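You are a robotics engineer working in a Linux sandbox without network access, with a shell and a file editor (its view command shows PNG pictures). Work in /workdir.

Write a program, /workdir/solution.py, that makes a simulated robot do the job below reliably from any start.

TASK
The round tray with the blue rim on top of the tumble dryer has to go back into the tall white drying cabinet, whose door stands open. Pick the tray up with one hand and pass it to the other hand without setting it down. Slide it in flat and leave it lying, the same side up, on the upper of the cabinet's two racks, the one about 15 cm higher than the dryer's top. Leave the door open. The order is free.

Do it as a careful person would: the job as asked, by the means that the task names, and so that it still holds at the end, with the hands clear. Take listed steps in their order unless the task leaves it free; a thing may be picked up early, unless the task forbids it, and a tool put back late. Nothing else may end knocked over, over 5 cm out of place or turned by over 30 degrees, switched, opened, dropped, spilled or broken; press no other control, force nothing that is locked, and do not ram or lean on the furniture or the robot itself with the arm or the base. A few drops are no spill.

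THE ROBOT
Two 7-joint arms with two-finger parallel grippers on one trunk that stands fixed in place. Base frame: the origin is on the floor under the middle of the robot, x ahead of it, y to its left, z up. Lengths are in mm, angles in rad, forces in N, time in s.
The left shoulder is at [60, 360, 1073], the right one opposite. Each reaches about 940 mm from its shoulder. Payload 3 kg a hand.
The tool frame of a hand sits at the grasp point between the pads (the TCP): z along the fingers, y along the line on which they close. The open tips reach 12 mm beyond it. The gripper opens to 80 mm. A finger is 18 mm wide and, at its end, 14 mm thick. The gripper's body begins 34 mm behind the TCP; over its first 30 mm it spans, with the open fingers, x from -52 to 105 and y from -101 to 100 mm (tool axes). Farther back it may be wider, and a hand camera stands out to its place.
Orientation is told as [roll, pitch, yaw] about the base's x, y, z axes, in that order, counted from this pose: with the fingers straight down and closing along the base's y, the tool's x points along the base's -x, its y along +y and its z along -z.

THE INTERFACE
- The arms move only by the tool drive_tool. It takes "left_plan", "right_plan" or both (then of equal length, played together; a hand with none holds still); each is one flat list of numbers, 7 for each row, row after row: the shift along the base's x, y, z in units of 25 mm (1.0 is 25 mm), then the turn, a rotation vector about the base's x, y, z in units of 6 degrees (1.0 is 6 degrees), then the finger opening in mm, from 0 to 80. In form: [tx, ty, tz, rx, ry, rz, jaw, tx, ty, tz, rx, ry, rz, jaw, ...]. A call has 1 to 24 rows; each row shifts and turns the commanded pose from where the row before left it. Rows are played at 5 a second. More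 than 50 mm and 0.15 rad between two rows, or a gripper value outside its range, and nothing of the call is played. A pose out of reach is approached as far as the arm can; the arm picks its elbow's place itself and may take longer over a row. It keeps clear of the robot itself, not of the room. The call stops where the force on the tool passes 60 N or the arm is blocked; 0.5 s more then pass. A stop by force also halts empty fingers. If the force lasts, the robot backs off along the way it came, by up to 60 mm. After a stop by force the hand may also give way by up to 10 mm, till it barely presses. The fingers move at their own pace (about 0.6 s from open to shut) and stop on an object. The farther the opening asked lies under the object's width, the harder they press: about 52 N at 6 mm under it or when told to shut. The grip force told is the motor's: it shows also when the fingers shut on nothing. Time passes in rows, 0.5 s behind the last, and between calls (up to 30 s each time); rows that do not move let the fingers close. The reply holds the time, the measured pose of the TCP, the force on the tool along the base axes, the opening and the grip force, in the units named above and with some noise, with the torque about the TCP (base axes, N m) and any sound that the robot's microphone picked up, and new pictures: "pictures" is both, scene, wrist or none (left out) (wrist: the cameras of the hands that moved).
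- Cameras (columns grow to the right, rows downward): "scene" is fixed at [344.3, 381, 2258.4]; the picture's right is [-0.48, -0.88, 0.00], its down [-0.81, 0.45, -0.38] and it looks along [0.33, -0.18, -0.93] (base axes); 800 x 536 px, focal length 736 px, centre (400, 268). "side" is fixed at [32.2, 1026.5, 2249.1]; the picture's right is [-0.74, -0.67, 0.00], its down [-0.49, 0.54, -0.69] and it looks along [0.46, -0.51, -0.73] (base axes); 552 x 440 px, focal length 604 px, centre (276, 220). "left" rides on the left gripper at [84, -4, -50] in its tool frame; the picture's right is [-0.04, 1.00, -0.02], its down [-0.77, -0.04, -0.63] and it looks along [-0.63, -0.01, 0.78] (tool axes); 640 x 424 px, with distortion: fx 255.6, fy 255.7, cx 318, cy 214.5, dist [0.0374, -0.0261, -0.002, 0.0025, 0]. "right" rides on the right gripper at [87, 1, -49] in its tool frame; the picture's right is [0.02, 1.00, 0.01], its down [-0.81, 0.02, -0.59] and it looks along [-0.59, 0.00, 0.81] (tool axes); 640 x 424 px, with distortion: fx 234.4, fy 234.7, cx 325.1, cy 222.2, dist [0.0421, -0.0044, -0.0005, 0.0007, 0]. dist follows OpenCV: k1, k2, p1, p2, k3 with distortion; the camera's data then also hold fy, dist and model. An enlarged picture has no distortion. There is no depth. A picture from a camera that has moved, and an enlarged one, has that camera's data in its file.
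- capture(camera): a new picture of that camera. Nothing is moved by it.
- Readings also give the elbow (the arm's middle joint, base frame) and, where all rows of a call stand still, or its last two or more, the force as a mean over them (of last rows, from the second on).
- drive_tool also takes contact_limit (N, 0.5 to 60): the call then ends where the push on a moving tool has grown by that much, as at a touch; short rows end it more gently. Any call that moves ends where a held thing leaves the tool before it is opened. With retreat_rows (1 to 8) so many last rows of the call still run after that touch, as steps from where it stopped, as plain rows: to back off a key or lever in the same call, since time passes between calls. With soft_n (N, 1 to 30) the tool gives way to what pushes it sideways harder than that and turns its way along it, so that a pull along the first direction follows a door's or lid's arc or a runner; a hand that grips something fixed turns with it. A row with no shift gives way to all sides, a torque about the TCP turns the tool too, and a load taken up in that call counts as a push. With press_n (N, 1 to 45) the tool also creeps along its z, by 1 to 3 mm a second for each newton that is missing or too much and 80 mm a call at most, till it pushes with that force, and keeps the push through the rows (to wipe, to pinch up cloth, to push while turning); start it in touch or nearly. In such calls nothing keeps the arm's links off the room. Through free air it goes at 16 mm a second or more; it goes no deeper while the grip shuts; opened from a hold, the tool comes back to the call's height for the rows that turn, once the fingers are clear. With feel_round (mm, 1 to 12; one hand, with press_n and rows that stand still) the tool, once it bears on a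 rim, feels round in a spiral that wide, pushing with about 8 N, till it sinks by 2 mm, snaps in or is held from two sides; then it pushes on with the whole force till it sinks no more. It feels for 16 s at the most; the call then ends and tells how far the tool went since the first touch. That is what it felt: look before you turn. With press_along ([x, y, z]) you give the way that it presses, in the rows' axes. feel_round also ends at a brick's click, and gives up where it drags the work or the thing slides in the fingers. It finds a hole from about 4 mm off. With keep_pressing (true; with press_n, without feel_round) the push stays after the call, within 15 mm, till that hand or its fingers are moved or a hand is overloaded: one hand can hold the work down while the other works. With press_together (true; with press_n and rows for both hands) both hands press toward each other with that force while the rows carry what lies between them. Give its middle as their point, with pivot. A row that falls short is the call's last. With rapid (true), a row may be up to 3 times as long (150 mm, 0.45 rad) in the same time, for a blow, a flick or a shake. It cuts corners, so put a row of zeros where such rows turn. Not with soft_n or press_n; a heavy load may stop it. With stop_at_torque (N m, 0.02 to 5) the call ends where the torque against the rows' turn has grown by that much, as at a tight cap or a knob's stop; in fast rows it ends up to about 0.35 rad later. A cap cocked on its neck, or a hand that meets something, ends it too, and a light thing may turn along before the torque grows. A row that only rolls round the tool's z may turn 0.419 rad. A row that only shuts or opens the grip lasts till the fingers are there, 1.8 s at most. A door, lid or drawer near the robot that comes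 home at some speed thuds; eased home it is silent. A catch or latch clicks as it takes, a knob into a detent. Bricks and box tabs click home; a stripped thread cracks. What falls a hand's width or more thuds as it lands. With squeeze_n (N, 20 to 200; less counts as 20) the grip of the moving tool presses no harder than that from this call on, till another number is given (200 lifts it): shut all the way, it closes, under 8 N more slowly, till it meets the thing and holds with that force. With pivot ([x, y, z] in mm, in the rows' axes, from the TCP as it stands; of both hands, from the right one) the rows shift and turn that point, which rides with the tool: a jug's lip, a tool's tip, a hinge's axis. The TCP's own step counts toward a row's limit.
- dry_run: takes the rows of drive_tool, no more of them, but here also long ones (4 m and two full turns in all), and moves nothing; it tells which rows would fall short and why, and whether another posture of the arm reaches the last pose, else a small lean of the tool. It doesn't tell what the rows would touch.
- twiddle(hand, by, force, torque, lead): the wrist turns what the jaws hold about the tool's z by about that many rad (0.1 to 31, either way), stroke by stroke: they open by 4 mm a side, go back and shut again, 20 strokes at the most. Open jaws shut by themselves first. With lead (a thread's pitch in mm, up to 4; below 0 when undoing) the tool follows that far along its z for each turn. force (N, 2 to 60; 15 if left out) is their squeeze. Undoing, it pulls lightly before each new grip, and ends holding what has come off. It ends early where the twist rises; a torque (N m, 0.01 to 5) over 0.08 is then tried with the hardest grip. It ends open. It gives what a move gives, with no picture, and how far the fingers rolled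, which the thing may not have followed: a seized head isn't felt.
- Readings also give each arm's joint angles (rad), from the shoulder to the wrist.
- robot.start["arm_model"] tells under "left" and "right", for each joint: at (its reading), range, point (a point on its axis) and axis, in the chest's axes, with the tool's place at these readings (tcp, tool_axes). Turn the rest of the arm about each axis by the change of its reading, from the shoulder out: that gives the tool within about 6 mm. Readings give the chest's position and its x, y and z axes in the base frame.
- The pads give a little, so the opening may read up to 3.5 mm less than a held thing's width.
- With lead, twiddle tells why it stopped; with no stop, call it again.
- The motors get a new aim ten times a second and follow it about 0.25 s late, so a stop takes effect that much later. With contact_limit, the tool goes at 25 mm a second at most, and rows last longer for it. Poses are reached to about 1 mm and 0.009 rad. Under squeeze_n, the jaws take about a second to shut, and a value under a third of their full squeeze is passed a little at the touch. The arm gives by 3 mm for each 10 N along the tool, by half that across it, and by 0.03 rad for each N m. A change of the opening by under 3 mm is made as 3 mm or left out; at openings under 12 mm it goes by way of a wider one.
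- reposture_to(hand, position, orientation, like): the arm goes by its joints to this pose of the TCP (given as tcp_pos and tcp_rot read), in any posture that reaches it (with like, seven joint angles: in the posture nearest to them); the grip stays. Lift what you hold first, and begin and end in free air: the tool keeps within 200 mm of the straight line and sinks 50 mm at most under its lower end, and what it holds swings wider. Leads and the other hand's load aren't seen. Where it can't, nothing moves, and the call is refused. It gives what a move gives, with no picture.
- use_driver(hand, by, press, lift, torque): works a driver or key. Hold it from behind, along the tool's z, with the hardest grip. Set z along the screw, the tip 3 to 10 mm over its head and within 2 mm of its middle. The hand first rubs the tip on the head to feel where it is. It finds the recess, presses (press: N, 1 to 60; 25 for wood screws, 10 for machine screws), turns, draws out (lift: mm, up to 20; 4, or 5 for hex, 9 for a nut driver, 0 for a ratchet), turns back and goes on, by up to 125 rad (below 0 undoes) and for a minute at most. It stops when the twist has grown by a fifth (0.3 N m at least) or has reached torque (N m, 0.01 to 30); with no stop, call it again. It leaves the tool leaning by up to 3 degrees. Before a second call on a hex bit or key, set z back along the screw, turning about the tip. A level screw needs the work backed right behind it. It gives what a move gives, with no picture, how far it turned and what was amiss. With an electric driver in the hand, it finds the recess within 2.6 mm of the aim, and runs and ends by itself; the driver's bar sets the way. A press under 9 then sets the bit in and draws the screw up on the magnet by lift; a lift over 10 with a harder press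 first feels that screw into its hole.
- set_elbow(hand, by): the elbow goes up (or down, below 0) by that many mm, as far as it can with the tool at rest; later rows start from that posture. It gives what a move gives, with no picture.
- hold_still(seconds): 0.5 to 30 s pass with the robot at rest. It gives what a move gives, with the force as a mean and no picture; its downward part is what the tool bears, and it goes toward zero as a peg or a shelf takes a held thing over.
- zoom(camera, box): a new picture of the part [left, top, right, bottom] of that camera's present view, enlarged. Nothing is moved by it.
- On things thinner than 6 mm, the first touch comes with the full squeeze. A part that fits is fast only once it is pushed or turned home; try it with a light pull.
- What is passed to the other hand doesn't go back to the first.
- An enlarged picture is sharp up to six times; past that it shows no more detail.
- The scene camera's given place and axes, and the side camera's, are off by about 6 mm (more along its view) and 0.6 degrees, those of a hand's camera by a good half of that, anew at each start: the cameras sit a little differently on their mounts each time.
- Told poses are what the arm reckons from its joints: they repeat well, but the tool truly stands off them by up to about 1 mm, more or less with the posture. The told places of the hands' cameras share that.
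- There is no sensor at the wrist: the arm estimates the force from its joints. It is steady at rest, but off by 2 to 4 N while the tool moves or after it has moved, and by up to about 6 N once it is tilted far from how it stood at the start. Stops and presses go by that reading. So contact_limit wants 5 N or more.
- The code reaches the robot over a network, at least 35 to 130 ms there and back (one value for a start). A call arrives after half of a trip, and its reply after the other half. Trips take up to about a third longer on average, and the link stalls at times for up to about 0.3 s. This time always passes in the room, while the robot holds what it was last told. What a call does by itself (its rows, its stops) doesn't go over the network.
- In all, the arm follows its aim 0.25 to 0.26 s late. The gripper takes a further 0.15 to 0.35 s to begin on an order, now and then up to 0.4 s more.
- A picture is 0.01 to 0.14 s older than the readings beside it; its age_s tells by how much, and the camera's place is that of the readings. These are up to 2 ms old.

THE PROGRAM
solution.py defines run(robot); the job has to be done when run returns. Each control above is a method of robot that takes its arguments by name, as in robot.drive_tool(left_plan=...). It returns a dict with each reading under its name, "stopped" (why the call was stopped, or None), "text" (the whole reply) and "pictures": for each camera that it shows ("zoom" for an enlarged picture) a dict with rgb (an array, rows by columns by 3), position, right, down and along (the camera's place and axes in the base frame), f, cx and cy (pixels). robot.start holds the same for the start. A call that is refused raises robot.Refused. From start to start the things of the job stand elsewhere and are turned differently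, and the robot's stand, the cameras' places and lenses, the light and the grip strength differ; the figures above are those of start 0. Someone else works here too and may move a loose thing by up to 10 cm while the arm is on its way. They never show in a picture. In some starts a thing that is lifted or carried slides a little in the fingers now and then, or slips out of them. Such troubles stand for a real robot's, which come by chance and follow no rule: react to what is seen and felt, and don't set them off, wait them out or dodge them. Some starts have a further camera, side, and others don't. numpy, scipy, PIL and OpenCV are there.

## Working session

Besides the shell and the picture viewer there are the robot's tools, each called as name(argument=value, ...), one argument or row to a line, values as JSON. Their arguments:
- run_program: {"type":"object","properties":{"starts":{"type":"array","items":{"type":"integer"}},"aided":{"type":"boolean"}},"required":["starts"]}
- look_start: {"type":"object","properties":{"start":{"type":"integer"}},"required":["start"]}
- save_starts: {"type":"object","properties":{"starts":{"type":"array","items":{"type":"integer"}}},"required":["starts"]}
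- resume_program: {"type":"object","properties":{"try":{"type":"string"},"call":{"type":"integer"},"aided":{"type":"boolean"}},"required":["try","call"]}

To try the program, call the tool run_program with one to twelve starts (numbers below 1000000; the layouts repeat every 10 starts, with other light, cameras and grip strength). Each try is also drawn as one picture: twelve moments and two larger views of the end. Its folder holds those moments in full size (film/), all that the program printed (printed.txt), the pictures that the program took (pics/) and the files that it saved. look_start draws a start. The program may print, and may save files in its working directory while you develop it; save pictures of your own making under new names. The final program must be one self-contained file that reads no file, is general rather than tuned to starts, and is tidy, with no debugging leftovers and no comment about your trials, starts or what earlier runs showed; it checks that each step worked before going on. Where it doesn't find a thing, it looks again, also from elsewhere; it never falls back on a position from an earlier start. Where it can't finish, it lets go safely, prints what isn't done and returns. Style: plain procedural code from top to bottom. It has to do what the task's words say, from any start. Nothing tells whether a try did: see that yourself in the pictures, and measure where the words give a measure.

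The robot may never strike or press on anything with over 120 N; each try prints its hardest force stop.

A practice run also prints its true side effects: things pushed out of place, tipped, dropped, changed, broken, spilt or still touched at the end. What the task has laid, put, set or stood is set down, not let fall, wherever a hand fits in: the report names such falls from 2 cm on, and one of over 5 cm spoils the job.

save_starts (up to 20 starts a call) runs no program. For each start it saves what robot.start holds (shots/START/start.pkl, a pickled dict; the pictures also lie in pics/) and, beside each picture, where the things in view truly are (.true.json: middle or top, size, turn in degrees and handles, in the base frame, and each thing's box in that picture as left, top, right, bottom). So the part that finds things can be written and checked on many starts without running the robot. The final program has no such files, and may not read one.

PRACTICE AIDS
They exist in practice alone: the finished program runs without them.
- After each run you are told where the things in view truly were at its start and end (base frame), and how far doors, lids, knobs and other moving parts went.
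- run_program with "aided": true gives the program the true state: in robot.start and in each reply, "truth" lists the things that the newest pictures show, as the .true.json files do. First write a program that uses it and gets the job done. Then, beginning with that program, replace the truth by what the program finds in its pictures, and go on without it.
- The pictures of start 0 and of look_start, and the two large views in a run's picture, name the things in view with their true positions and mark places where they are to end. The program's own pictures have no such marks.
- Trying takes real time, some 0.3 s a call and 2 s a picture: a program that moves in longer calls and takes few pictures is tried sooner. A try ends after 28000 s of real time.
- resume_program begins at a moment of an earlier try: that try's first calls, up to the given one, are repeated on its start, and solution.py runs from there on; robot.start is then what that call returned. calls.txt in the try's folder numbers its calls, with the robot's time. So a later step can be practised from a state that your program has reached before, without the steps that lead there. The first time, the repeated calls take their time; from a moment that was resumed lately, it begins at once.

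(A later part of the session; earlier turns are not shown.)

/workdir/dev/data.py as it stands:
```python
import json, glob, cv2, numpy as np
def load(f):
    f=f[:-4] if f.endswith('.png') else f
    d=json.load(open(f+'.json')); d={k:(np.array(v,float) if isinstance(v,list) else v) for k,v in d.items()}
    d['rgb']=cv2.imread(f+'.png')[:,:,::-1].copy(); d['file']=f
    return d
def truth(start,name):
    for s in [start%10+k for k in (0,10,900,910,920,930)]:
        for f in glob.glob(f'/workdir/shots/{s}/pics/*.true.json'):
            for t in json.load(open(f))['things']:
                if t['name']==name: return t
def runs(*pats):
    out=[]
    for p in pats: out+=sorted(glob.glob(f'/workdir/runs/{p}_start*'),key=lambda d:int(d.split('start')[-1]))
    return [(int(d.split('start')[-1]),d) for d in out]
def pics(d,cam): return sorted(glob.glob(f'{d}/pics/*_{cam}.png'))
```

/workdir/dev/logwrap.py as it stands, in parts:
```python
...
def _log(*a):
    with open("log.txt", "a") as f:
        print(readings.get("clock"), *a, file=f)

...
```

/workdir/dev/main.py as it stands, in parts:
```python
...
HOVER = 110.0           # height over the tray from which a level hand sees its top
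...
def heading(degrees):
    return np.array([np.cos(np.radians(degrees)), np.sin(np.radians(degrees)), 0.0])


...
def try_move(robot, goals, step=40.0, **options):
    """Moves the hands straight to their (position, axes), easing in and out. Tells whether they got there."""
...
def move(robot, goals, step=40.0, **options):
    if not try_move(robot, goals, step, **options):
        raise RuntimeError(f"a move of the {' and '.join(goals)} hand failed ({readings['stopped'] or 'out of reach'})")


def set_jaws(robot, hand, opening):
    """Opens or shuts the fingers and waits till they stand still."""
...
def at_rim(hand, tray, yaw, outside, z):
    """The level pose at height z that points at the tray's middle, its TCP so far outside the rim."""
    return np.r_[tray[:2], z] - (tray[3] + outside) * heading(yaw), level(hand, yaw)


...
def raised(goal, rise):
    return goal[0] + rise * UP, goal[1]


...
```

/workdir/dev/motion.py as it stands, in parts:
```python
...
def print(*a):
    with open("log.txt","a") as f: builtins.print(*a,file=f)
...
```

run_program(
  starts=[30,31,32,33,48214,35,36,37,38,39],
  aided=true,
)

```text
start 30: the program ran to its end; ended at 174 s after 89 calls; force stops 0; side effects: none; picture: runs/013_start30/film.png
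truly, at the start (base frame, mm): round tray middle [895.0, -233.0, 972.0], turned -33.0 degrees; drying cabinet upper rack top [879.0, 608.0, 996.0], turned -86.0 degrees; cabinet timer middle [624.0, 200.0, 1226.0], turned to 0.0 degrees (shut 0.0, open 270.0)
truly, at the end (base frame, mm): round tray middle [877.0, 594.0, 1002.0], turned 56.0 degrees; drying cabinet upper rack top [879.0, 608.0, 996.0], turned -86.0 degrees; tumble dryer program dial middle [590.0, -208.0, 772.0], turned to -0.0 degrees (shut 0.0, open 315.0); tumble dryer power button middle [609.0, -363.0, 756.0], slid to -0.0 (shut 0.0, open 2.0); cabinet timer middle [624.0, 200.0, 1226.0], turned to 0.0 degrees (shut 0.0, open 270.0); tumble dryer water tank middle [660.0, -20.0, 764.0], slid to 0.0 (shut 0.0, open 200.0); tumble dryer start button middle [616.0, -467.0, 756.0], slid to -0.0 (shut 0.0, open 2.0)
truly, parts that move: cabinet timer turns from 0 (shut) to 270 (open) degrees: 0 at the start, 0 to 0 on the way, 0 at the end; tumble dryer start button slides from 0 (shut) to 2 (open) mm: -0 at the start, -0 to -0 on the way, -0 at the end; tumble dryer power button slides from 0 (shut) to 2 (open) mm: -0 at the start, -0 to -0 on the way, -0 at the end; tumble dryer program dial turns from 0 (shut) to 315 (open) degrees: -0 at the start, -0 to -0 on the way, -0 at the end; tumble dryer water tank slides from 0 (shut) to 200 (open) mm: 0 at the start, 0 to 0 on the way, 0 at the end
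Done: the tray lies flat on the upper rack.

start 31: the program ran to its end; ended at 93 s after 57 calls; force stops 0; side effects: fusing tape box was pushed out of place; picture: runs/013_start31/film.png
truly, at the start (base frame, mm): round tray middle [748.0, -379.0, 977.0], turned 141.0 degrees; drying cabinet upper rack top [875.0, 561.0, 1001.0], turned -89.0 degrees; cabinet timer middle [602.0, 164.0, 1231.0], turned to 0.0 degrees (shut 0.0, open 270.0); fusing tape box middle [758.0, -372.0, 911.0], turned -179.0 degrees; tumble dryer program dial middle [550.0, -242.0, 778.0], turned to -0.0 degrees (shut 0.0, open 315.0)
truly, at the end (base frame, mm): round tray middle [767.0, -181.0, 857.0], turned 112.0 degrees; drying cabinet upper rack top [875.0, 561.0, 1001.0], turned -89.0 degrees; fusing tape box middle [741.0, -437.0, 911.0], turned -180.0 degrees; tumble dryer power button middle [562.0, -397.0, 762.0], slid to -0.0 (shut 0.0, open 2.0); cabinet timer middle [602.0, 164.0, 1231.0], turned to 0.0 degrees (shut 0.0, open 270.0); tumble dryer program dial middle [550.0, -242.0, 778.0], turned to -0.0 degrees (shut 0.0, open 315.0); tumble dryer water tank middle [629.0, -57.0, 770.0], slid to 0.0 (shut 0.0, open 200.0)
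truly, parts that move: cabinet timer turns from 0 (shut) to 270 (open) degrees: 0 at the start, 0 to 0 on the way, 0 at the end; tumble dryer program dial turns from 0 (shut) to 315 (open) degrees: -0 at the start, -0 to -0 on the way, -0 at the end; tumble dryer start button slides from 0 (shut) to 2 (open) mm: -0 at the start, -0 to -0 on the way, -0 at the end; tumble dryer power button slides from 0 (shut) to 2 (open) mm: -0 at the start, -0 to -0 on the way, -0 at the end; tumble dryer water tank slides from 0 (shut) to 200 (open) mm: 0 at the start, 0 to 0 on the way, 0 at the end
Not done: the tray is not in its place, because no free stretch of the tray's rim is within reach.

start 32: the program ran to its end; ended at 195 s after 99 calls; force stops 0; side effects: none; picture: runs/013_start32/film.png
truly, at the start (base frame, mm): round tray middle [905.0, -363.0, 977.0], turned -4.0 degrees; drying cabinet upper rack top [868.0, 454.0, 1001.0], turned -88.0 degrees; cabinet timer middle [597.0, 57.0, 1231.0], turned to 0.0 degrees (shut 0.0, open 270.0); felt dryer ball middle [1032.0, -236.0, 1303.0], turned -178.0 degrees; felt dryer ball middle [1030.0, -166.0, 1303.0], turned -178.0 degrees; felt dryer ball middle [1028.0, -96.0, 1303.0], turned -178.0 degrees; dryer ball tray middle [1067.0, -200.0, 1289.0], turned -88.0 degrees
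truly, at the end (base frame, mm): round tray middle [868.0, 447.0, 1007.0], turned 81.0 degrees; drying cabinet upper rack top [868.0, 454.0, 1001.0], turned -88.0 degrees; tumble dryer program dial middle [547.0, -349.0, 778.0], turned to -0.0 degrees (shut 0.0, open 315.0); tumble dryer water tank middle [624.0, -164.0, 770.0], slid to 0.0 (shut 0.0, open 200.0); cabinet timer middle [597.0, 57.0, 1231.0], turned to 0.0 degrees (shut 0.0, open 270.0)
truly, parts that move: cabinet timer turns from 0 (shut) to 270 (open) degrees: 0 at the start, 0 to 0 on the way, 0 at the end; drying cabinet door turns from 0 (shut) to 100 (open) degrees: 100 at the start, 100 to 100 on the way, 100 at the end; tumble dryer program dial turns from 0 (shut) to 315 (open) degrees: -0 at the start, -0 to -0 on the way, -0 at the end; tumble dryer water tank slides from 0 (shut) to 200 (open) mm: 0 at the start, 0 to 0 on the way, 0 at the end; tumble dryer start button slides from 0 (shut) to 2 (open) mm: -0 at the start, -0 to -0 on the way, -0 at the end; tumble dryer power button slides from 0 (shut) to 2 (open) mm: -0 at the start, -0 to -0 on the way, -0 at the end
Done: the tray lies flat on the upper rack.

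start 33: the program ran to its end; ended at 180 s after 89 calls; force stops 0; side effects: none; picture: runs/013_start33/film.png
truly, at the start (base frame, mm): round tray middle [791.0, -383.0, 973.0], turned -104.0 degrees; drying cabinet upper rack top [930.0, 502.0, 997.0], turned -90.0 degrees; cabinet timer middle [652.0, 110.0, 1227.0], turned to 0.0 degrees (shut 0.0, open 270.0); fusing tape box middle [799.0, -376.0, 907.0], turned -180.0 degrees; tumble dryer program dial middle [594.0, -295.0, 774.0], turned to -0.0 degrees (shut 0.0, open 315.0)
truly, at the end (base frame, mm): round tray middle [926.0, 501.0, 1003.0], turned -16.0 degrees; drying cabinet upper rack top [930.0, 502.0, 997.0], turned -90.0 degrees; tumble dryer program dial middle [594.0, -295.0, 774.0], turned to -0.0 degrees (shut 0.0, open 315.0); tumble dryer water tank middle [675.0, -111.0, 766.0], slid to 0.0 (shut 0.0, open 200.0); cabinet timer middle [652.0, 110.0, 1227.0], turned to 0.0 degrees (shut 0.0, open 270.0); fusing tape box middle [799.0, -376.0, 907.0], turned -180.0 degrees
truly, parts that move: cabinet timer turns from 0 (shut) to 270 (open) degrees: 0 at the start, 0 to 0 on the way, 0 at the end; tumble dryer program dial turns from 0 (shut) to 315 (open) degrees: -0 at the start, -0 to -0 on the way, -0 at the end; tumble dryer start button slides from 0 (shut) to 2 (open) mm: -0 at the start, -0 to -0 on the way, -0 at the end; tumble dryer power button slides from 0 (shut) to 2 (open) mm: -0 at the start, -0 to -0 on the way, -0 at the end; tumble dryer water tank slides from 0 (shut) to 200 (open) mm: 0 at the start, 0 to 0 on the way, 0 at the end; drying cabinet door turns from 0 (shut) to 100 (open) degrees: 100 at the start, 100 to 100 on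 the way, 100 at the end
Done: the tray lies flat on the upper rack.

start 48214: the program ran to its end; ended at 177 s after 89 calls; force stops 0; side effects: none; picture: runs/013_start48214/film.png
truly, at the start (base frame, mm): round tray middle [847.0, -401.0, 974.0], turned 38.0 degrees; drying cabinet upper rack top [944.0, 438.0, 998.0], turned -92.0 degrees; cabinet timer middle [652.0, 56.0, 1228.0], turned to 0.0 degrees (shut 0.0, open 270.0)
truly, at the end (base frame, mm): round tray middle [936.0, 431.0, 1004.0], turned 136.0 degrees; drying cabinet upper rack top [944.0, 438.0, 998.0], turned -92.0 degrees; tumble dryer program dial middle [580.0, -347.0, 775.0], turned to -0.0 degrees (shut 0.0, open 315.0); tumble dryer water tank middle [668.0, -166.0, 767.0], slid to 0.0 (shut 0.0, open 200.0); cabinet timer middle [652.0, 56.0, 1228.0], turned to 0.0 degrees (shut 0.0, open 270.0)
truly, parts that move: cabinet timer turns from 0 (shut) to 270 (open) degrees: 0 at the start, 0 to 0 on the way, 0 at the end; drying cabinet door turns from 0 (shut) to 100 (open) degrees: 100 at the start, 100 to 100 on the way, 100 at the end; tumble dryer start button slides from 0 (shut) to 2 (open) mm: -0 at the start, -0 to -0 on the way, -0 at the end; tumble dryer power button slides from 0 (shut) to 2 (open) mm: -0 at the start, -0 to -0 on the way, -0 at the end; tumble dryer program dial turns from 0 (shut) to 315 (open) degrees: -0 at the start, -0 to -0 on the way, -0 at the end; tumble dryer water tank slides from 0 (shut) to 200 (open) mm: 0 at the start, 0 to 0 on the way, 0 at the end
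Done: the tray lies flat on the upper rack.

start 35: the program ran to its end; ended at 177 s after 89 calls; force stops 0; side effects: none; picture: runs/013_start35/film.png
truly, at the start (base frame, mm): round tray middle [763.0, -279.0, 980.0], turned 161.0 degrees; cabinet timer middle [612.0, 193.0, 1234.0], turned to 0.0 degrees (shut 0.0, open 270.0)
truly, at the end (base frame, mm): round tray middle [874.0, 584.0, 1010.0], turned -113.0 degrees; drying cabinet upper rack top [877.0, 595.0, 1004.0], turned -88.0 degrees; tumble dryer program dial middle [569.0, -214.0, 781.0], turned to -0.0 degrees (shut 0.0, open 315.0); fusing tape box middle [777.0, -284.0, 914.0], turned -178.0 degrees; cabinet timer middle [612.0, 193.0, 1234.0], turned to 0.0 degrees (shut 0.0, open 270.0); tumble dryer water tank middle [643.0, -28.0, 773.0], slid to 0.0 (shut 0.0, open 200.0)
truly, parts that move: cabinet timer turns from 0 (shut) to 270 (open) degrees: 0 at the start, 0 to 0 on the way, 0 at the end; tumble dryer start button slides from 0 (shut) to 2 (open) mm: -0 at the start, -0 to -0 on the way, -0 at the end; tumble dryer power button slides from 0 (shut) to 2 (open) mm: -0 at the start, -0 to -0 on the way, -0 at the end; tumble dryer program dial turns from 0 (shut) to 315 (open) degrees: -0 at the start, -0 to -0 on the way, -0 at the end; tumble dryer water tank slides from 0 (shut) to 200 (open) mm: 0 at the start, 0 to 0 on the way, 0 at the end
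Done: the tray lies flat on the upper rack.

start 36: the program ran to its end; ended at 134 s after 63 calls; force stops 0; side effects: none; picture: runs/013_start36/film.png
truly, at the start (base frame, mm): round tray middle [729.0, -234.0, 971.0], turned 152.0 degrees; drying cabinet upper rack top [911.0, 555.0, 995.0], turned -91.0 degrees; cabinet timer middle [620.0, 172.0, 1225.0], turned to 0.0 degrees (shut 0.0, open 270.0)
truly, at the end (base frame, mm): round tray middle [909.0, 545.0, 1001.0], turned -126.0 degrees; drying cabinet upper rack top [911.0, 555.0, 995.0], turned -91.0 degrees; tumble dryer program dial middle [549.0, -232.0, 772.0], turned to -0.0 degrees (shut 0.0, open 315.0); fusing tape box middle [754.0, -232.0, 905.0], turned 179.0 degrees; tumble dryer water tank middle [636.0, -51.0, 764.0], slid to 0.0 (shut 0.0, open 200.0); cabinet timer middle [620.0, 172.0, 1225.0], turned to 0.0 degrees (shut 0.0, open 270.0)
truly, parts that move: cabinet timer turns from 0 (shut) to 270 (open) degrees: 0 at the start, 0 to 0 on the way, 0 at the end; tumble dryer program dial turns from 0 (shut) to 315 (open) degrees: -0 at the start, -0 to -0 on the way, -0 at the end; tumble dryer start button slides from 0 (shut) to 2 (open) mm: -0 at the start, -0 to -0 on the way, -0 at the end; tumble dryer power button slides from 0 (shut) to 2 (open) mm: -0 at the start, -0 to -0 on the way, -0 at the end; tumble dryer water tank slides from 0 (shut) to 200 (open) mm: 0 at the start, 0 to 0 on the way, 0 at the end
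Done: the tray lies flat on the upper rack.

start 37: the program ran to its end; ended at 68 s after 45 calls; force stops 0; side effects: none; picture: runs/013_start37/film.png
truly, at the start (base frame, mm): round tray middle [745.0, -296.0, 970.0], turned 45.0 degrees; drying cabinet upper rack top [849.0, 399.0, 994.0], turned -86.0 degrees; cabinet timer middle [596.0, -10.0, 1224.0], turned to 0.0 degrees (shut 0.0, open 270.0); fusing tape box middle [761.0, -308.0, 904.0], turned -176.0 degrees
truly, at the end (base frame, mm): round tray middle [814.0, -319.0, 970.0], turned 44.0 degrees; drying cabinet upper rack top [849.0, 399.0, 994.0], turned -86.0 degrees; fusing tape box middle [761.0, -308.0, 904.0], turned -176.0 degrees; cabinet timer middle [596.0, -10.0, 1224.0], turned to 0.0 degrees (shut 0.0, open 270.0); tumble dryer program dial middle [564.0, -418.0, 770.0], turned to -0.0 degrees (shut 0.0, open 315.0); tumble dryer water tank middle [633.0, -230.0, 762.0], slid to 0.0 (shut 0.0, open 200.0); felt dryer ball middle [1049.0, -354.0, 1296.0], turned -176.0 degrees; dryer sheets box middle [1056.0, -514.0, 1317.0], turned -86.0 degrees
truly, parts that move: cabinet timer turns from 0 (shut) to 270 (open) degrees: 0 at the start, 0 to 0 on the way, 0 at the end; drying cabinet door turns from 0 (shut) to 100 (open) degrees: 100 at the start, 100 to 100 on the way, 100 at the end; tumble dryer program dial turns from 0 (shut) to 315 (open) degrees: -0 at the start, -0 to -0 on the way, -0 at the end; tumble dryer power button slides from 0 (shut) to 2 (open) mm: -0 at the start, -0 to -0 on the way, -0 at the end; tumble dryer water tank slides from 0 (shut) to 200 (open) mm: 0 at the start, 0 to 0 on the way, 0 at the end
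Not done: the tray is not in its place, because a move of the right hand failed (out of reach).
The hands stay as they are, because a move of the right hand failed (out of reach).

start 38: the program ran to its end; ended at 82 s after 52 calls; force stops 0; side effects: round tray on the floor; round tray was dropped, not set down; picture: runs/013_start38/film.png
truly, at the start (base frame, mm): round tray middle [858.0, -185.0, 985.0], turned -44.0 degrees; drying cabinet upper rack top [835.0, 639.0, 1009.0], turned -84.0 degrees
truly, at the end (base frame, mm): round tray middle [1006.0, -1091.0, 15.0], turned -102.0 degrees; drying cabinet upper rack top [835.0, 639.0, 1009.0], turned -84.0 degrees; cabinet timer middle [597.0, 221.0, 1239.0], turned to 0.0 degrees (shut 0.0, open 270.0)
truly, parts that move: cabinet timer turns from 0 (shut) to 270 (open) degrees: 0 at the start, 0 to 0 on the way, 0 at the end; tumble dryer start button slides from 0 (shut) to 2 (open) mm: -0 at the start, -0 to -0 on the way, -0 at the end; tumble dryer power button slides from 0 (shut) to 2 (open) mm: -0 at the start, -0 to -0 on the way, -0 at the end; tumble dryer program dial turns from 0 (shut) to 315 (open) degrees: -0 at the start, -0 to -0 on the way, -0 at the end; tumble dryer water tank slides from 0 (shut) to 200 (open) mm: 0 at the start, 0 to 0 on the way, 0 at the end
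Not done: the tray is not in its place, because no tray was seen lying flat on the dryer.

start 39: the program ran to its end; ended at 184 s after 94 calls; force stops 1, the hardest at 77 N; side effects: none; picture: runs/013_start39/film.png
truly, at the start (base frame, mm): round tray middle [683.0, -340.0, 973.0], turned 66.0 degrees; drying cabinet upper rack top [924.0, 488.0, 997.0], turned -89.0 degrees; cabinet timer middle [651.0, 92.0, 1227.0], turned to 0.0 degrees (shut 0.0, open 270.0)
truly, at the end (base frame, mm): round tray middle [918.0, 487.0, 1003.0], turned 141.0 degrees; drying cabinet upper rack top [924.0, 488.0, 997.0], turned -89.0 degrees; tumble dryer program dial middle [599.0, -314.0, 773.0], turned to -0.0 degrees (shut 0.0, open 315.0); fusing tape box middle [714.0, -366.0, 907.0], turned 168.0 degrees; tumble dryer water tank middle [677.0, -129.0, 765.0], slid to 0.0 (shut 0.0, open 200.0); cabinet timer middle [651.0, 92.0, 1227.0], turned to 0.0 degrees (shut 0.0, open 270.0)
truly, parts that move: cabinet timer turns from 0 (shut) to 270 (open) degrees: 0 at the start, 0 to 0 on the way, 0 at the end; drying cabinet door turns from 0 (shut) to 100 (open) degrees: 100 at the start, 100 to 100 on the way, 100 at the end; tumble dryer start button slides from 0 (shut) to 2 (open) mm: -0 at the start, -0 to -0 on the way, -0 at the end; tumble dryer power button slides from 0 (shut) to 2 (open) mm: -0 at the start, -0 to -0 on the way, -0 at the end; tumble dryer program dial turns from 0 (shut) to 315 (open) degrees: -0 at the start, -0 to -0 on the way, -0 at the end; tumble dryer water tank slides from 0 (shut) to 200 (open) mm: 0 at the start, 0 to 0 on the way, 0 at the end
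Done: the tray lies flat on the upper rack.
```

```bash
cd /workdir && for s in 31 38 39 37; do echo == $s; grep -v "find_tray\|TEXT" runs/013_start$s/log.txt | awk '$1>42 && $1<62' | cut -c1-82 | head -16; done; for s in 30 32 33 48214 35 39; do echo == $s; grep "grip_heading\|survey_tray" runs/013_start$s/log.txt | cut -c1-100; done
```

```text
== 31
43.0 TRUE [748.0, -380.0, 977.0] 0
43.9 TRUE [748.0, -379.0, 1012.0] 0
45.7 move True right [715.6, -505.2, 1011.7] [-0.4, 0.5, -2.3] 12.0 [-0.19, 0.85, 
45.7 pick_up True
45.7 TRUE [768.0, -318.0, 993.0] 0
47.7 move True right [735.7, -444.0, 993.7] [0.0, 0.1, 2.8] 12.0 [-0.11, 0.83, -0.
47.7 TRUE [768.0, -317.0, 991.0] 0
48.8 move False right [736.5, -443.4, 991.2] [-0.5, -0.4, 4.3] 12.0 [-0.11, 0.83, 
48.8 TRUE [767.0, -318.0, 994.0] 1
50.2 move True right [734.7, -444.0, 994.8] [-0.4, 0.4, -0.5] 12.0 [-0.11, 0.82, -
50.2 TRUE [767.0, -318.0, 991.0] 0
51.8 move False right [734.9, -444.0, 991.4] [-0.3, 0.7, 2.2] 12.0 [-0.12, 0.83, -
51.8 lower_to_rest True
51.8 TRUE [767.0, -317.0, 978.0] 6
58.5 TRUE [767.0, -317.0, 978.0] 6
59.5 TRUE [754.0, -377.0, 979.0] 5
== 38
42.2 TRUE [857.0, -186.0, 1021.0] 0
43.9 move True right [836.2, -315.4, 1021.6] [-2.3, -0.2, -2.5] 12.1 [-0.05, 0.99,
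43.9 pick_up True
43.9 TRUE [879.0, -144.0, 1001.0] 0
45.7 move True right [858.1, -273.6, 1001.6] [-3.1, -1.0, -2.3] 12.1 [-0.02, 1.09,
45.7 TRUE [879.0, -143.0, 999.0] 0
47.2 move False right [858.1, -273.2, 999.2] [-2.9, 0.8, 0.0] 12.1 [-0.02, 1.09, -
47.2 TRUE [879.0, -145.0, 1002.0] 0
48.5 move True right [857.8, -274.3, 1002.7] [-2.9, 1.1, -2.8] 12.1 [-0.02, 1.08, 
48.5 TRUE [879.0, -144.0, 999.0] 0
50.2 move False right [857.9, -274.3, 999.5] [-2.4, 1.4, -0.1] 12.1 [-0.02, 1.09, 
50.2 lower_to_rest True
50.2 TRUE [879.0, -144.0, 986.0] 6
56.8 TRUE [879.0, -144.0, 986.0] 6
57.7 TRUE [890.0, -249.0, 1031.0] 34
59.5 TRUE [890.0, -249.0, 1054.0] 34
== 39
44.5 TRUE [683.0, -340.0, 973.0] 0
45.5 TRUE [684.0, -338.0, 1011.0] 0
47.3 move True right [664.2, -467.4, 1010.4] [0.8, 5.7, 1.0] 12.0 [1.8, -1.0, -2.0
47.3 pick_up True
47.3 TRUE [634.0, -293.0, 991.0] 0
49.4 move True right [614.4, -422.2, 990.6] [0.7, 5.0, 1.2] 12.0 [1.69, -0.92, -2.
49.4 TRUE [634.0, -295.0, 989.0] 0
50.7 move False right [614.3, -423.5, 988.9] [0.6, 4.9, 2.3] 12.0 [1.69, -0.92, -2
50.7 TRUE [634.0, -291.0, 994.0] 0
52.2 move True right [614.4, -420.5, 993.0] [1.0, 5.8, 0.8] 12.0 [1.69, -0.92, -2.
52.2 TRUE [634.0, -292.0, 990.0] 0
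53.7 move False right [614.6, -421.5, 989.8] [1.0, 4.8, 1.6] 12.0 [1.69, -0.93, -2
53.7 lower_to_rest True
53.7 TRUE [634.0, -292.0, 975.0] 7
55.4 TRUE [635.0, -292.0, 974.0] 6
57.2 TRUE [635.0, -292.0, 974.0] 6
== 37
43.0 TRUE [745.0, -296.0, 970.0] 0
44.0 TRUE [747.0, -295.0, 1004.0] 0
45.8 move True right [739.7, -427.7, 1004.0] [-0.4, 0.1, -1.7] 12.1 [-0.18, 0.93, 
45.8 pick_up True
45.8 TRUE [814.0, -317.0, 988.0] 0
47.9 TRUE [815.0, -318.0, 990.0] 0
48.9 TRUE [815.0, -318.0, 990.0] 0
49.9 TRUE [815.0, -318.0, 990.0] 0
50.7 TRUE [815.0, -318.0, 990.0] 0
51.5 TRUE [815.0, -318.0, 990.0] 0
52.5 move False right [807.1, -451.0, 990.2] [-2.3, 0.2, -0.9] 12.1 [-0.35, 1.43, 
52.5 TRUE [815.0, -318.0, 971.0] 1
55.6 move False right [806.1, -450.7, 969.4] [-1.1, 0.4, -1.3] 12.1 [-0.3, 1.5, -0
55.6 TRUE [814.0, -317.0, 974.0] 0
57.0 move True right [806.0, -449.9, 973.9] [-1.7, 0.5, 0.4] 12.1 [-0.28, 1.5, -0.
57.0 TRUE [813.0, -318.0, 970.0] 0
== 30
24.3 survey_tray [[896.3, -236.2, 975.3, 155.5], [[811.0, -315.2, 845.8], 2.0], [895.9, -234.8, 977.
24.3 grip_heading [72, 34.1]
58.9 grip_heading [72, 34.1]
72.4 survey_tray [[840.3, -285.9, 975.0, 155.7], [[810.4, -316.0, 845.8], 4.0], [838.8, -284.2, 977.
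72.4 grip_heading [76, 84.0]
== 32
26.9 survey_tray [[901.6, -361.9, 987.7, 153.9], [[829.9, -451.8, 851.1], 1.5], [902.7, -364.6, 987.
26.9 grip_heading [26, 30.5]
74.8 grip_heading [26, 30.5]
93.5 survey_tray [[804.0, -386.5, 987.1, 154.4], [[795.5, -477.1, 851.1], 3.5], [802.6, -387.9, 988.
93.5 grip_heading [66, 33.2]
== 33
26.3 survey_tray [[792.3, -381.8, 981.3, 154.8], [[690.5, -451.2, 847.2], -1.5], [789.7, -380.8, 981
26.3 grip_heading [76, 43.0]
64.0 grip_heading [76, 43.0]
79.2 survey_tray [[794.6, -443.3, 981.5, 154.8], [[690.1, -448.9, 847.2], -3.5], [791.8, -442.5, 981
79.2 grip_heading [70, 100.3]
== 48214
26.3 survey_tray [[849.1, -403.1, 983.0, 156.7], [[756.2, -455.3, 841.8], -5.0], [841.8, -396.6, 975
26.3 grip_heading [68, 53.8]
61.6 grip_heading [68, 53.8]
76.7 survey_tray [[909.9, -376.8, 982.8, 156.8], [[760.5, -458.2, 841.8], -1.0], [901.0, -370.5, 976
76.7 grip_heading [62, 20.4]
== 35
26.2 survey_tray [[762.8, -281.0, 987.3, 153.4], [[673.5, -361.8, 850.8], 0.5], [761.7, -284.1, 981.
26.2 grip_heading [76, 32.4]
62.4 grip_heading [76, 32.4]
76.4 survey_tray [[683.2, -281.0, 987.3, 153.6], [[531.4, -306.4, 850.8], 0.5], [680.8, -283.0, 981.
76.4 grip_heading [76, 88.6]
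== 39
26.4 survey_tray [[685.1, -336.8, 977.9, 154.1], [[550.3, -421.6, 845.0], -0.5], [680.6, -335.6, 977
26.4 grip_heading [80, 30.0]
63.3 grip_heading [80, 30.0]
82.8 survey_tray [[657.6, -343.5, 977.9, 154.2], [[549.9, -430.4, 845.0], 1.5], [653.4, -342.2, 977.
82.8 grip_heading [78, 29.9]
```

```bash
cd /workdir && cat > dev/faults3.py <<'E'

# ---- development fault injection: the tray is pushed across its carton after the survey
_TRAYS = np.array([[895,-233],[748,-379],[905,-363],[791,-383],[847,-401],[763,-279],[729,-234],[745,-296],[858,-185],[683,-340]])
_PUSH = [(55,50),(75,65),(20,60),(30,95),(60,70),(75,50),(45,70),(30,80),(60,47),(75,45)]
_F = {"n": None}
_o = {n: globals()[n] for n in "pick_up".split()}
def pick_up(robot, tray, carton, watched):
    if _F["n"] is None:
        n = _F["n"] = int(np.linalg.norm(_TRAYS - tray[:2], axis=1).argmin())
        yaw, d = _PUSH[n]
        a = at_rim("right", tray, yaw, 40, tray[2] - 6)
        move(robot, {"right": raised(a, HOVER)}); set_jaws(robot, "right", 0); move(robot, {"right": a}, step=10)
        try_move(robot, {"right": at_rim("right", tray, yaw, 12 - d, tray[2] - 6)}, step=5)
        move(robot, {"right": a}); set_jaws(robot, "right", 80); move(robot, {"right": raised(a, HOVER)})
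        _log("FAULT", n)
    return _o["pick_up"](robot, tray, carton, watched)
E
cat dev/main.py dev/logwrap.py dev/faults3.py > solution.py; python3 -c "import solution"; cat dev/kin.py | head -30
```

```text
import pickle, numpy as np
from scipy.spatial.transform import Rotation as Rot
from scipy.optimize import least_squares
S=pickle.load(open('/workdir/shots/0/start.pkl','rb'))
M=S['arm_model']; CH=np.array(S['chest position'])
def fk(h,q):
    m=M[h]; R=np.eye(3); t=np.zeros(3); pts=[]; axs=[]
    for a,p,ax,qq in zip(m['at'],m['point'],m['axis'],q):
        p=np.array(p); ax=np.array(ax); ax=ax/np.linalg.norm(ax)
        pts.append(R@p+t+CH); axs.append(R@ax)
        r=Rot.from_rotvec(ax*(qq-a)).as_matrix()
        t=t+R@(p-r@p); R=R@r
    return R@np.array(m['tcp'])+t+CH, R@np.array(m['tool_axes']).T, np.array(pts), np.array(axs)
def level(yaw,side,pitch=0):
    y=np.radians(yaw); p=np.radians(pitch)
    z=np.array([np.cos(y)*np.cos(p),np.sin(y)*np.cos(p),-np.sin(p)])
    x=side*np.array([-np.sin(y),np.cos(y),0])
    return np.column_stack([x,np.cross(z,x),z])
def pitched(yaw,pitch,camtop):
    y=np.radians(yaw); p=np.radians(pitch)
    z=np.array([np.cos(y)*np.cos(p),np.sin(y)*np.cos(p),-np.sin(p)])
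    yy=np.array([-np.sin(y),np.cos(y),0])*(-1 if camtop else 1)
    return np.column_stack([np.cross(yy,z),yy,z])
def ik(h,p,R,q0,w=np.array([.3,.3,3,.3,.3,.3,.3])):
    rg=np.array(M[h]['range']); q0=np.clip(q0,rg[:,0]+.01,rg[:,1]-.01); ref=q0.copy(); ref[2]=0
    def f(q):
        a,b,_,_=fk(h,q)
        return np.r_[a-p,300*Rot.from_matrix(b@R.T).as_rotvec(),w*(q-ref)]
    r=least_squares(f,q0,bounds=(rg[:,0],rg[:,1]))
    return r.x,np.linalg.norm(r.fun[:6])
```

run_program(
  starts=[30,31,32,33,35,37,38,39],
  aided=true,
)

```text
start 30: the program ran to its end; ended at 200 s after 101 calls; force stops 0; side effects: none; picture: runs/014_start30/film.png
truly, at the start (base frame, mm): round tray middle [895.0, -233.0, 972.0], turned -33.0 degrees; drying cabinet upper rack top [879.0, 608.0, 996.0], turned -86.0 degrees; cabinet timer middle [624.0, 200.0, 1226.0], turned to 0.0 degrees (shut 0.0, open 270.0)
truly, at the end (base frame, mm): round tray middle [874.0, 603.0, 1002.0], turned 59.0 degrees; drying cabinet upper rack top [879.0, 608.0, 996.0], turned -86.0 degrees; tumble dryer program dial middle [590.0, -208.0, 772.0], turned to -0.0 degrees (shut 0.0, open 315.0); cabinet timer middle [624.0, 200.0, 1226.0], turned to 0.0 degrees (shut 0.0, open 270.0); tumble dryer water tank middle [660.0, -20.0, 764.0], slid to 0.0 (shut 0.0, open 200.0); tumble dryer start button middle [616.0, -467.0, 756.0], slid to -0.0 (shut 0.0, open 2.0)
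truly, parts that move: cabinet timer turns from 0 (shut) to 270 (open) degrees: 0 at the start, 0 to 0 on the way, 0 at the end; tumble dryer start button slides from 0 (shut) to 2 (open) mm: -0 at the start, -0 to -0 on the way, -0 at the end; tumble dryer power button slides from 0 (shut) to 2 (open) mm: -0 at the start, -0 to -0 on the way, -0 at the end; tumble dryer program dial turns from 0 (shut) to 315 (open) degrees: -0 at the start, -0 to -0 on the way, -0 at the end; tumble dryer water tank slides from 0 (shut) to 200 (open) mm: 0 at the start, 0 to 0 on the way, 0 at the end
Done: the tray lies flat on the upper rack.

start 31: the program ran to its end; ended at 204 s after 101 calls; force stops 0; side effects: none; picture: runs/014_start31/film.png
truly, at the start (base frame, mm): round tray middle [748.0, -379.0, 977.0], turned 141.0 degrees; drying cabinet upper rack top [875.0, 561.0, 1001.0], turned -89.0 degrees; cabinet timer middle [602.0, 164.0, 1231.0], turned to 0.0 degrees (shut 0.0, open 270.0); fusing tape box middle [758.0, -372.0, 911.0], turned -179.0 degrees; tumble dryer program dial middle [550.0, -242.0, 778.0], turned to -0.0 degrees (shut 0.0, open 315.0)
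truly, at the end (base frame, mm): round tray middle [869.0, 551.0, 1007.0], turned -75.0 degrees; drying cabinet upper rack top [875.0, 561.0, 1001.0], turned -89.0 degrees; tumble dryer program dial middle [550.0, -242.0, 778.0], turned to -0.0 degrees (shut 0.0, open 315.0); cabinet timer middle [602.0, 164.0, 1231.0], turned to 0.0 degrees (shut 0.0, open 270.0); tumble dryer water tank middle [629.0, -57.0, 770.0], slid to 0.0 (shut 0.0, open 200.0); fusing tape box middle [758.0, -371.0, 911.0], turned -179.0 degrees
truly, parts that move: cabinet timer turns from 0 (shut) to 270 (open) degrees: 0 at the start, 0 to 0 on the way, 0 at the end; tumble dryer program dial turns from 0 (shut) to 315 (open) degrees: -0 at the start, -0 to -0 on the way, -0 at the end; tumble dryer start button slides from 0 (shut) to 2 (open) mm: -0 at the start, -0 to -0 on the way, -0 at the end; tumble dryer power button slides from 0 (shut) to 2 (open) mm: -0 at the start, -0 to -0 on the way, -0 at the end; tumble dryer water tank slides from 0 (shut) to 200 (open) mm: 0 at the start, 0 to 0 on the way, 0 at the end; drying cabinet door turns from 0 (shut) to 100 (open) degrees: 100 at the start, 100 to 100 on the way, 100 at the end
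Done: the tray lies flat on the upper rack.

start 32: the program ran to its end; ended at 211 s after 101 calls; force stops 0; side effects: none; picture: runs/014_start32/film.png
truly, at the start (base frame, mm): round tray middle [905.0, -363.0, 977.0], turned -4.0 degrees; drying cabinet upper rack top [868.0, 454.0, 1001.0], turned -88.0 degrees; cabinet timer middle [597.0, 57.0, 1231.0], turned to 0.0 degrees (shut 0.0, open 270.0); felt dryer ball middle [1032.0, -236.0, 1303.0], turned -178.0 degrees; felt dryer ball middle [1030.0, -166.0, 1303.0], turned -178.0 degrees; felt dryer ball middle [1028.0, -96.0, 1303.0], turned -178.0 degrees; dryer ball tray middle [1067.0, -200.0, 1289.0], turned -88.0 degrees
truly, at the end (base frame, mm): round tray middle [866.0, 441.0, 1007.0], turned 94.0 degrees; drying cabinet upper rack top [868.0, 454.0, 1001.0], turned -88.0 degrees; tumble dryer program dial middle [547.0, -349.0, 778.0], turned to -0.0 degrees (shut 0.0, open 315.0); tumble dryer water tank middle [624.0, -164.0, 770.0], slid to 0.0 (shut 0.0, open 200.0); cabinet timer middle [597.0, 57.0, 1231.0], turned to 0.0 degrees (shut 0.0, open 270.0)
truly, parts that move: cabinet timer turns from 0 (shut) to 270 (open) degrees: 0 at the start, 0 to 0 on the way, 0 at the end; drying cabinet door turns from 0 (shut) to 100 (open) degrees: 100 at the start, 100 to 100 on the way, 100 at the end; tumble dryer start button slides from 0 (shut) to 2 (open) mm: -0 at the start, -0 to -0 on the way, -0 at the end; tumble dryer power button slides from 0 (shut) to 2 (open) mm: -0 at the start, -0 to -0 on the way, -0 at the end; tumble dryer program dial turns from 0 (shut) to 315 (open) degrees: -0 at the start, -0 to -0 on the way, -0 at the end; tumble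 dryer water tank slides from 0 (shut) to 200 (open) mm: 0 at the start, 0 to 0 on the way, 0 at the end
Done: the tray lies flat on the upper rack.

start 33: the program ran to its end; ended at 170 s after 80 calls; force stops 0; side effects: fusing tape box was pushed out of place; picture: runs/014_start33/film.png
truly, at the start (base frame, mm): round tray middle [791.0, -383.0, 973.0], turned -104.0 degrees; drying cabinet upper rack top [930.0, 502.0, 997.0], turned -90.0 degrees; cabinet timer middle [652.0, 110.0, 1227.0], turned to 0.0 degrees (shut 0.0, open 270.0); fusing tape box middle [799.0, -376.0, 907.0], turned -180.0 degrees; tumble dryer program dial middle [594.0, -295.0, 774.0], turned to -0.0 degrees (shut 0.0, open 315.0)
truly, at the end (base frame, mm): round tray middle [926.0, 495.0, 1003.0], turned -15.0 degrees; drying cabinet upper rack top [930.0, 502.0, 997.0], turned -90.0 degrees; tumble dryer program dial middle [594.0, -295.0, 774.0], turned to -0.0 degrees (shut 0.0, open 315.0); tumble dryer water tank middle [675.0, -111.0, 766.0], slid to 0.0 (shut 0.0, open 200.0); cabinet timer middle [652.0, 110.0, 1227.0], turned to 0.0 degrees (shut 0.0, open 270.0); fusing tape box middle [851.0, -349.0, 907.0], turned -177.0 degrees
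truly, parts that move: cabinet timer turns from 0 (shut) to 270 (open) degrees: 0 at the start, 0 to 0 on the way, 0 at the end; tumble dryer program dial turns from 0 (shut) to 315 (open) degrees: -0 at the start, -0 to -0 on the way, -0 at the end; tumble dryer start button slides from 0 (shut) to 2 (open) mm: -0 at the start, -0 to -0 on the way, -0 at the end; tumble dryer power button slides from 0 (shut) to 2 (open) mm: -0 at the start, -0 to -0 on the way, -0 at the end; tumble dryer water tank slides from 0 (shut) to 200 (open) mm: 0 at the start, 0 to 0 on the way, 0 at the end; drying cabinet door turns from 0 (shut) to 100 (open) degrees: 100 at the start, 100 to 100 on the way, 100 at the end
Done: the tray lies flat on the upper rack.

start 35: the program ran to its end; ended at 165 s after 79 calls; force stops 0; side effects: none; picture: runs/014_start35/film.png
truly, at the start (base frame, mm): round tray middle [763.0, -279.0, 980.0], turned 161.0 degrees; cabinet timer middle [612.0, 193.0, 1234.0], turned to 0.0 degrees (shut 0.0, open 270.0)
truly, at the end (base frame, mm): round tray middle [873.0, 589.0, 1010.0], turned -60.0 degrees; drying cabinet upper rack top [877.0, 595.0, 1004.0], turned -88.0 degrees; tumble dryer program dial middle [569.0, -214.0, 781.0], turned to -0.0 degrees (shut 0.0, open 315.0); fusing tape box middle [777.0, -283.0, 914.0], turned -178.0 degrees; tumble dryer water tank middle [643.0, -28.0, 773.0], slid to 0.0 (shut 0.0, open 200.0); cabinet timer middle [612.0, 193.0, 1234.0], turned to 0.0 degrees (shut 0.0, open 270.0)
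truly, parts that move: cabinet timer turns from 0 (shut) to 270 (open) degrees: 0 at the start, 0 to 0 on the way, 0 at the end; tumble dryer start button slides from 0 (shut) to 2 (open) mm: -0 at the start, -0 to -0 on the way, -0 at the end; tumble dryer power button slides from 0 (shut) to 2 (open) mm: -0 at the start, -0 to -0 on the way, -0 at the end; tumble dryer program dial turns from 0 (shut) to 315 (open) degrees: -0 at the start, -0 to -0 on the way, -0 at the end; tumble dryer water tank slides from 0 (shut) to 200 (open) mm: 0 at the start, 0 to 0 on the way, 0 at the end; drying cabinet door turns from 0 (shut) to 100 (open) degrees: 100 at the start, 100 to 100 on the way, 100 at the end
Done: the tray lies flat on the upper rack.

start 37: the program ran to its end; ended at 204 s after 101 calls; force stops 0; side effects: none; picture: runs/014_start37/film.png
truly, at the start (base frame, mm): round tray middle [745.0, -296.0, 970.0], turned 45.0 degrees; drying cabinet upper rack top [849.0, 399.0, 994.0], turned -86.0 degrees; cabinet timer middle [596.0, -10.0, 1224.0], turned to 0.0 degrees (shut 0.0, open 270.0); fusing tape box middle [761.0, -308.0, 904.0], turned -176.0 degrees
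truly, at the end (base frame, mm): round tray middle [845.0, 391.0, 1000.0], turned 128.0 degrees; drying cabinet upper rack top [849.0, 399.0, 994.0], turned -86.0 degrees; cabinet timer middle [596.0, -10.0, 1224.0], turned to 0.0 degrees (shut 0.0, open 270.0); tumble dryer water tank middle [633.0, -230.0, 762.0], slid to 0.0 (shut 0.0, open 200.0); tumble dryer program dial middle [564.0, -418.0, 770.0], turned to -0.0 degrees (shut 0.0, open 315.0); fusing tape box middle [788.0, -306.0, 904.0], turned -173.0 degrees
truly, parts that move: cabinet timer turns from 0 (shut) to 270 (open) degrees: 0 at the start, 0 to 0 on the way, 0 at the end; drying cabinet door turns from 0 (shut) to 100 (open) degrees: 100 at the start, 100 to 100 on the way, 100 at the end; tumble dryer program dial turns from 0 (shut) to 315 (open) degrees: -0 at the start, -0 to -0 on the way, -0 at the end; tumble dryer power button slides from 0 (shut) to 2 (open) mm: -0 at the start, -0 to -0 on the way, -0 at the end; tumble dryer water tank slides from 0 (shut) to 200 (open) mm: 0 at the start, 0 to 0 on the way, 0 at the end
Done: the tray lies flat on the upper rack.

start 38: the program ran to its end; ended at 196 s after 101 calls; force stops 0; side effects: none; picture: runs/014_start38/film.png
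truly, at the start (base frame, mm): round tray middle [858.0, -185.0, 985.0], turned -44.0 degrees; drying cabinet upper rack top [835.0, 639.0, 1009.0], turned -84.0 degrees
truly, at the end (base frame, mm): round tray middle [828.0, 630.0, 1015.0], turned 44.0 degrees; drying cabinet upper rack top [835.0, 639.0, 1009.0], turned -84.0 degrees; tumble dryer program dial middle [581.0, -188.0, 786.0], turned to -0.0 degrees (shut 0.0, open 315.0); cabinet timer middle [597.0, 221.0, 1239.0], turned to 0.0 degrees (shut 0.0, open 270.0); tumble dryer water tank middle [643.0, 3.0, 778.0], slid to 0.0 (shut 0.0, open 200.0)
truly, parts that move: cabinet timer turns from 0 (shut) to 270 (open) degrees: 0 at the start, 0 to 0 on the way, 0 at the end; tumble dryer start button slides from 0 (shut) to 2 (open) mm: -0 at the start, -0 to -0 on the way, -0 at the end; tumble dryer power button slides from 0 (shut) to 2 (open) mm: -0 at the start, -0 to -0 on the way, -0 at the end; tumble dryer program dial turns from 0 (shut) to 315 (open) degrees: -0 at the start, -0 to -0 on the way, -0 at the end; tumble dryer water tank slides from 0 (shut) to 200 (open) mm: 0 at the start, 0 to 0 on the way, 0 at the end; drying cabinet door turns from 0 (shut) to 100 (open) degrees: 100 at the start, 100 to 100 on the way, 100 at the end
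Done: the tray lies flat on the upper rack.

start 39: the program ran to its end; ended at 205 s after 101 calls; force stops 0; side effects: none; picture: runs/014_start39/film.png
truly, at the start (base frame, mm): round tray middle [683.0, -340.0, 973.0], turned 66.0 degrees; drying cabinet upper rack top [924.0, 488.0, 997.0], turned -89.0 degrees; cabinet timer middle [651.0, 92.0, 1227.0], turned to 0.0 degrees (shut 0.0, open 270.0)
truly, at the end (base frame, mm): round tray middle [919.0, 482.0, 1003.0], turned 151.0 degrees; drying cabinet upper rack top [924.0, 488.0, 997.0], turned -89.0 degrees; fusing tape box middle [698.0, -346.0, 907.0], turned -179.0 degrees; tumble dryer program dial middle [599.0, -314.0, 773.0], turned to -0.0 degrees (shut 0.0, open 315.0); tumble dryer water tank middle [677.0, -129.0, 765.0], slid to 0.0 (shut 0.0, open 200.0); cabinet timer middle [651.0, 92.0, 1227.0], turned to 0.0 degrees (shut 0.0, open 270.0)
truly, parts that move: cabinet timer turns from 0 (shut) to 270 (open) degrees: 0 at the start, 0 to 0 on the way, 0 at the end; drying cabinet door turns from 0 (shut) to 100 (open) degrees: 100 at the start, 100 to 100 on the way, 100 at the end; tumble dryer start button slides from 0 (shut) to 2 (open) mm: -0 at the start, -0 to -0 on the way, -0 at the end; tumble dryer power button slides from 0 (shut) to 2 (open) mm: -0 at the start, -0 to -0 on the way, -0 at the end; tumble dryer program dial turns from 0 (shut) to 315 (open) degrees: -0 at the start, -0 to -0 on the way, -0 at the end; tumble dryer water tank slides from 0 (shut) to 200 (open) mm: 0 at the start, 0 to 0 on the way, 0 at the end
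Done: the tray lies flat on the upper rack.
```

```bash
cd /workdir && for s in 33 37 31; do echo == $s; grep "grip_heading\|survey_tray\|FAULT\|stayed False" runs/014_start$s/log.txt | cut -c1-82; done
cat > dev/t9.py <<'E'
# elbow and wrist places against the cabinet, from the logged joint angles
import sys; sys.path.insert(0,'/workdir/dev')
from data import *; from kin import fk; from main import heading
np.set_printoptions(suppress=True,linewidth=220,precision=0)
for s,d in runs(*sys.argv[1:]):
    r=truth(s,'drying cabinet upper rack'); yaw=r['yaw']+90; e=np.array(r['top'])-220*heading(yaw)
    hinge=e-55*heading(yaw)+310*heading(yaw+90); n=heading(yaw-100)
    J=np.loadtxt(d+'/joints.txt')
    Lp=np.array([fk('left',q[1:8])[2] for q in J]); Rp=np.array([fk('right',q[8:15])[2] for q in J])
    print(s,'door gap elbow,wrist',((Lp[:,[3,4]]-hinge)@n).min(0),'R elbow miny minz',Rp[:,3,1:].min(0),'R j1 j3 range',np.round(J[:,[8,10]].min(0),1).tolist(),np.round(J[:,[8,10]].max(0),1).tolist())
E
python3 dev/t9.py 006; python3 dev/t9.py 007 | grep "^[0-9]*[79] "
```

```text
== 33
26.6 survey_tray [[792.0, -381.9, 981.3, 154.6], [[692.7, -452.8, 847.5], 0.5], [7
52.6 FAULT 3
52.6 grip_heading [76, 43.6]
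68.8 survey_tray [[876.6, -335.2, 980.7, 154.9], [[748.5, -428.9, 847.5], 2.5], [8
68.8 grip_heading [70, 19.3]
== 37
25.2 survey_tray [[744.5, -296.8, 971.9, 155.0], [[657.3, -397.1, 842.8], 4.0], [7
49.4 FAULT 7
49.4 grip_heading [88, 24.4]
64.9 survey_tray [[815.8, -264.9, 971.5, 155.0], [[687.1, -399.1, 842.8], 6.0], [8
64.9 grip_heading [82, -5.8]
105.0 survey_tray [[808.1, -307.8, 971.6, 155.0], [[687.2, -401.0, 842.8], 6.0], [
105.0 grip_heading [78, 31.3]
== 31
25.3 survey_tray [[747.5, -379.5, 979.1, 155.7], [[642.8, -460.5, 854.5], -0.5], [
48.4 FAULT 1
48.4 grip_heading [76, 33.2]
62.6 survey_tray [[766.1, -317.9, 978.8, 155.7], [[645.7, -459.1, 854.5], 1.5], [7
62.6 grip_heading [16, -9.4]
104.2 survey_tray [[723.0, -328.4, 978.9, 155.7], [[644.4, -458.5, 854.5], 1.5], [
104.2 grip_heading [18, 31.1]
30 door gap elbow,wrist [493. 274.] R elbow miny minz [-450. 1161.] R j1 j3 range [-0.3, -0.6] [0.5, 0.1]
31 door gap elbow,wrist [513. 273.] R elbow miny minz [-493. 1191.] R j1 j3 range [-0.3, -0.8] [0.3, 0.1]
32 door gap elbow,wrist [378. 246.] R elbow miny minz [-398. 1309.] R j1 j3 range [-0.5, -0.6] [0.2, 0.1]
33 door gap elbow,wrist [483. 261.] R elbow miny minz [-525. 1144.] R j1 j3 range [-0.5, -0.7] [0.2, 0.1]
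34 door gap elbow,wrist [460. 264.] R elbow miny minz [-526. 1157.] R j1 j3 range [-0.6, -0.6] [0.1, 0.1]
35 door gap elbow,wrist [526. 274.] R elbow miny minz [-452. 1215.] R j1 j3 range [-0.0, -1.0] [0.6, 0.2]
36 door gap elbow,wrist [523. 275.] R elbow miny minz [-619. 1204.] R j1 j3 range [0.4, -2.1] [1.9, 0.1]
37 door gap elbow,wrist [283. 197.] R elbow miny minz [-487. 1145.] R j1 j3 range [-0.3, -0.7] [0.3, 0.2]
38 door gap elbow,wrist [515. 266.] R elbow miny minz [-431. 1155.] R j1 j3 range [-0.2, -0.7] [0.6, 0.2]
39 door gap elbow,wrist [455. 259.] R elbow miny minz [-635. 1167.] R j1 j3 range [0.2, -2.2] [1.9, 0.2]
250117 door gap elbow,wrist [257. 196.] R elbow miny minz [-484. 1140.] R j1 j3 range [-0.3, -0.8] [0.4, 0.1]
512349 door gap elbow,wrist [460. 258.] R elbow miny minz [-642. 1186.] R j1 j3 range [0.2, -2.1] [1.8, 0.1]
999997 door gap elbow,wrist [270. 184.] R elbow miny minz [-484. 1140.] R j1 j3 range [-0.3, -0.9] [0.5, 0.1]
```

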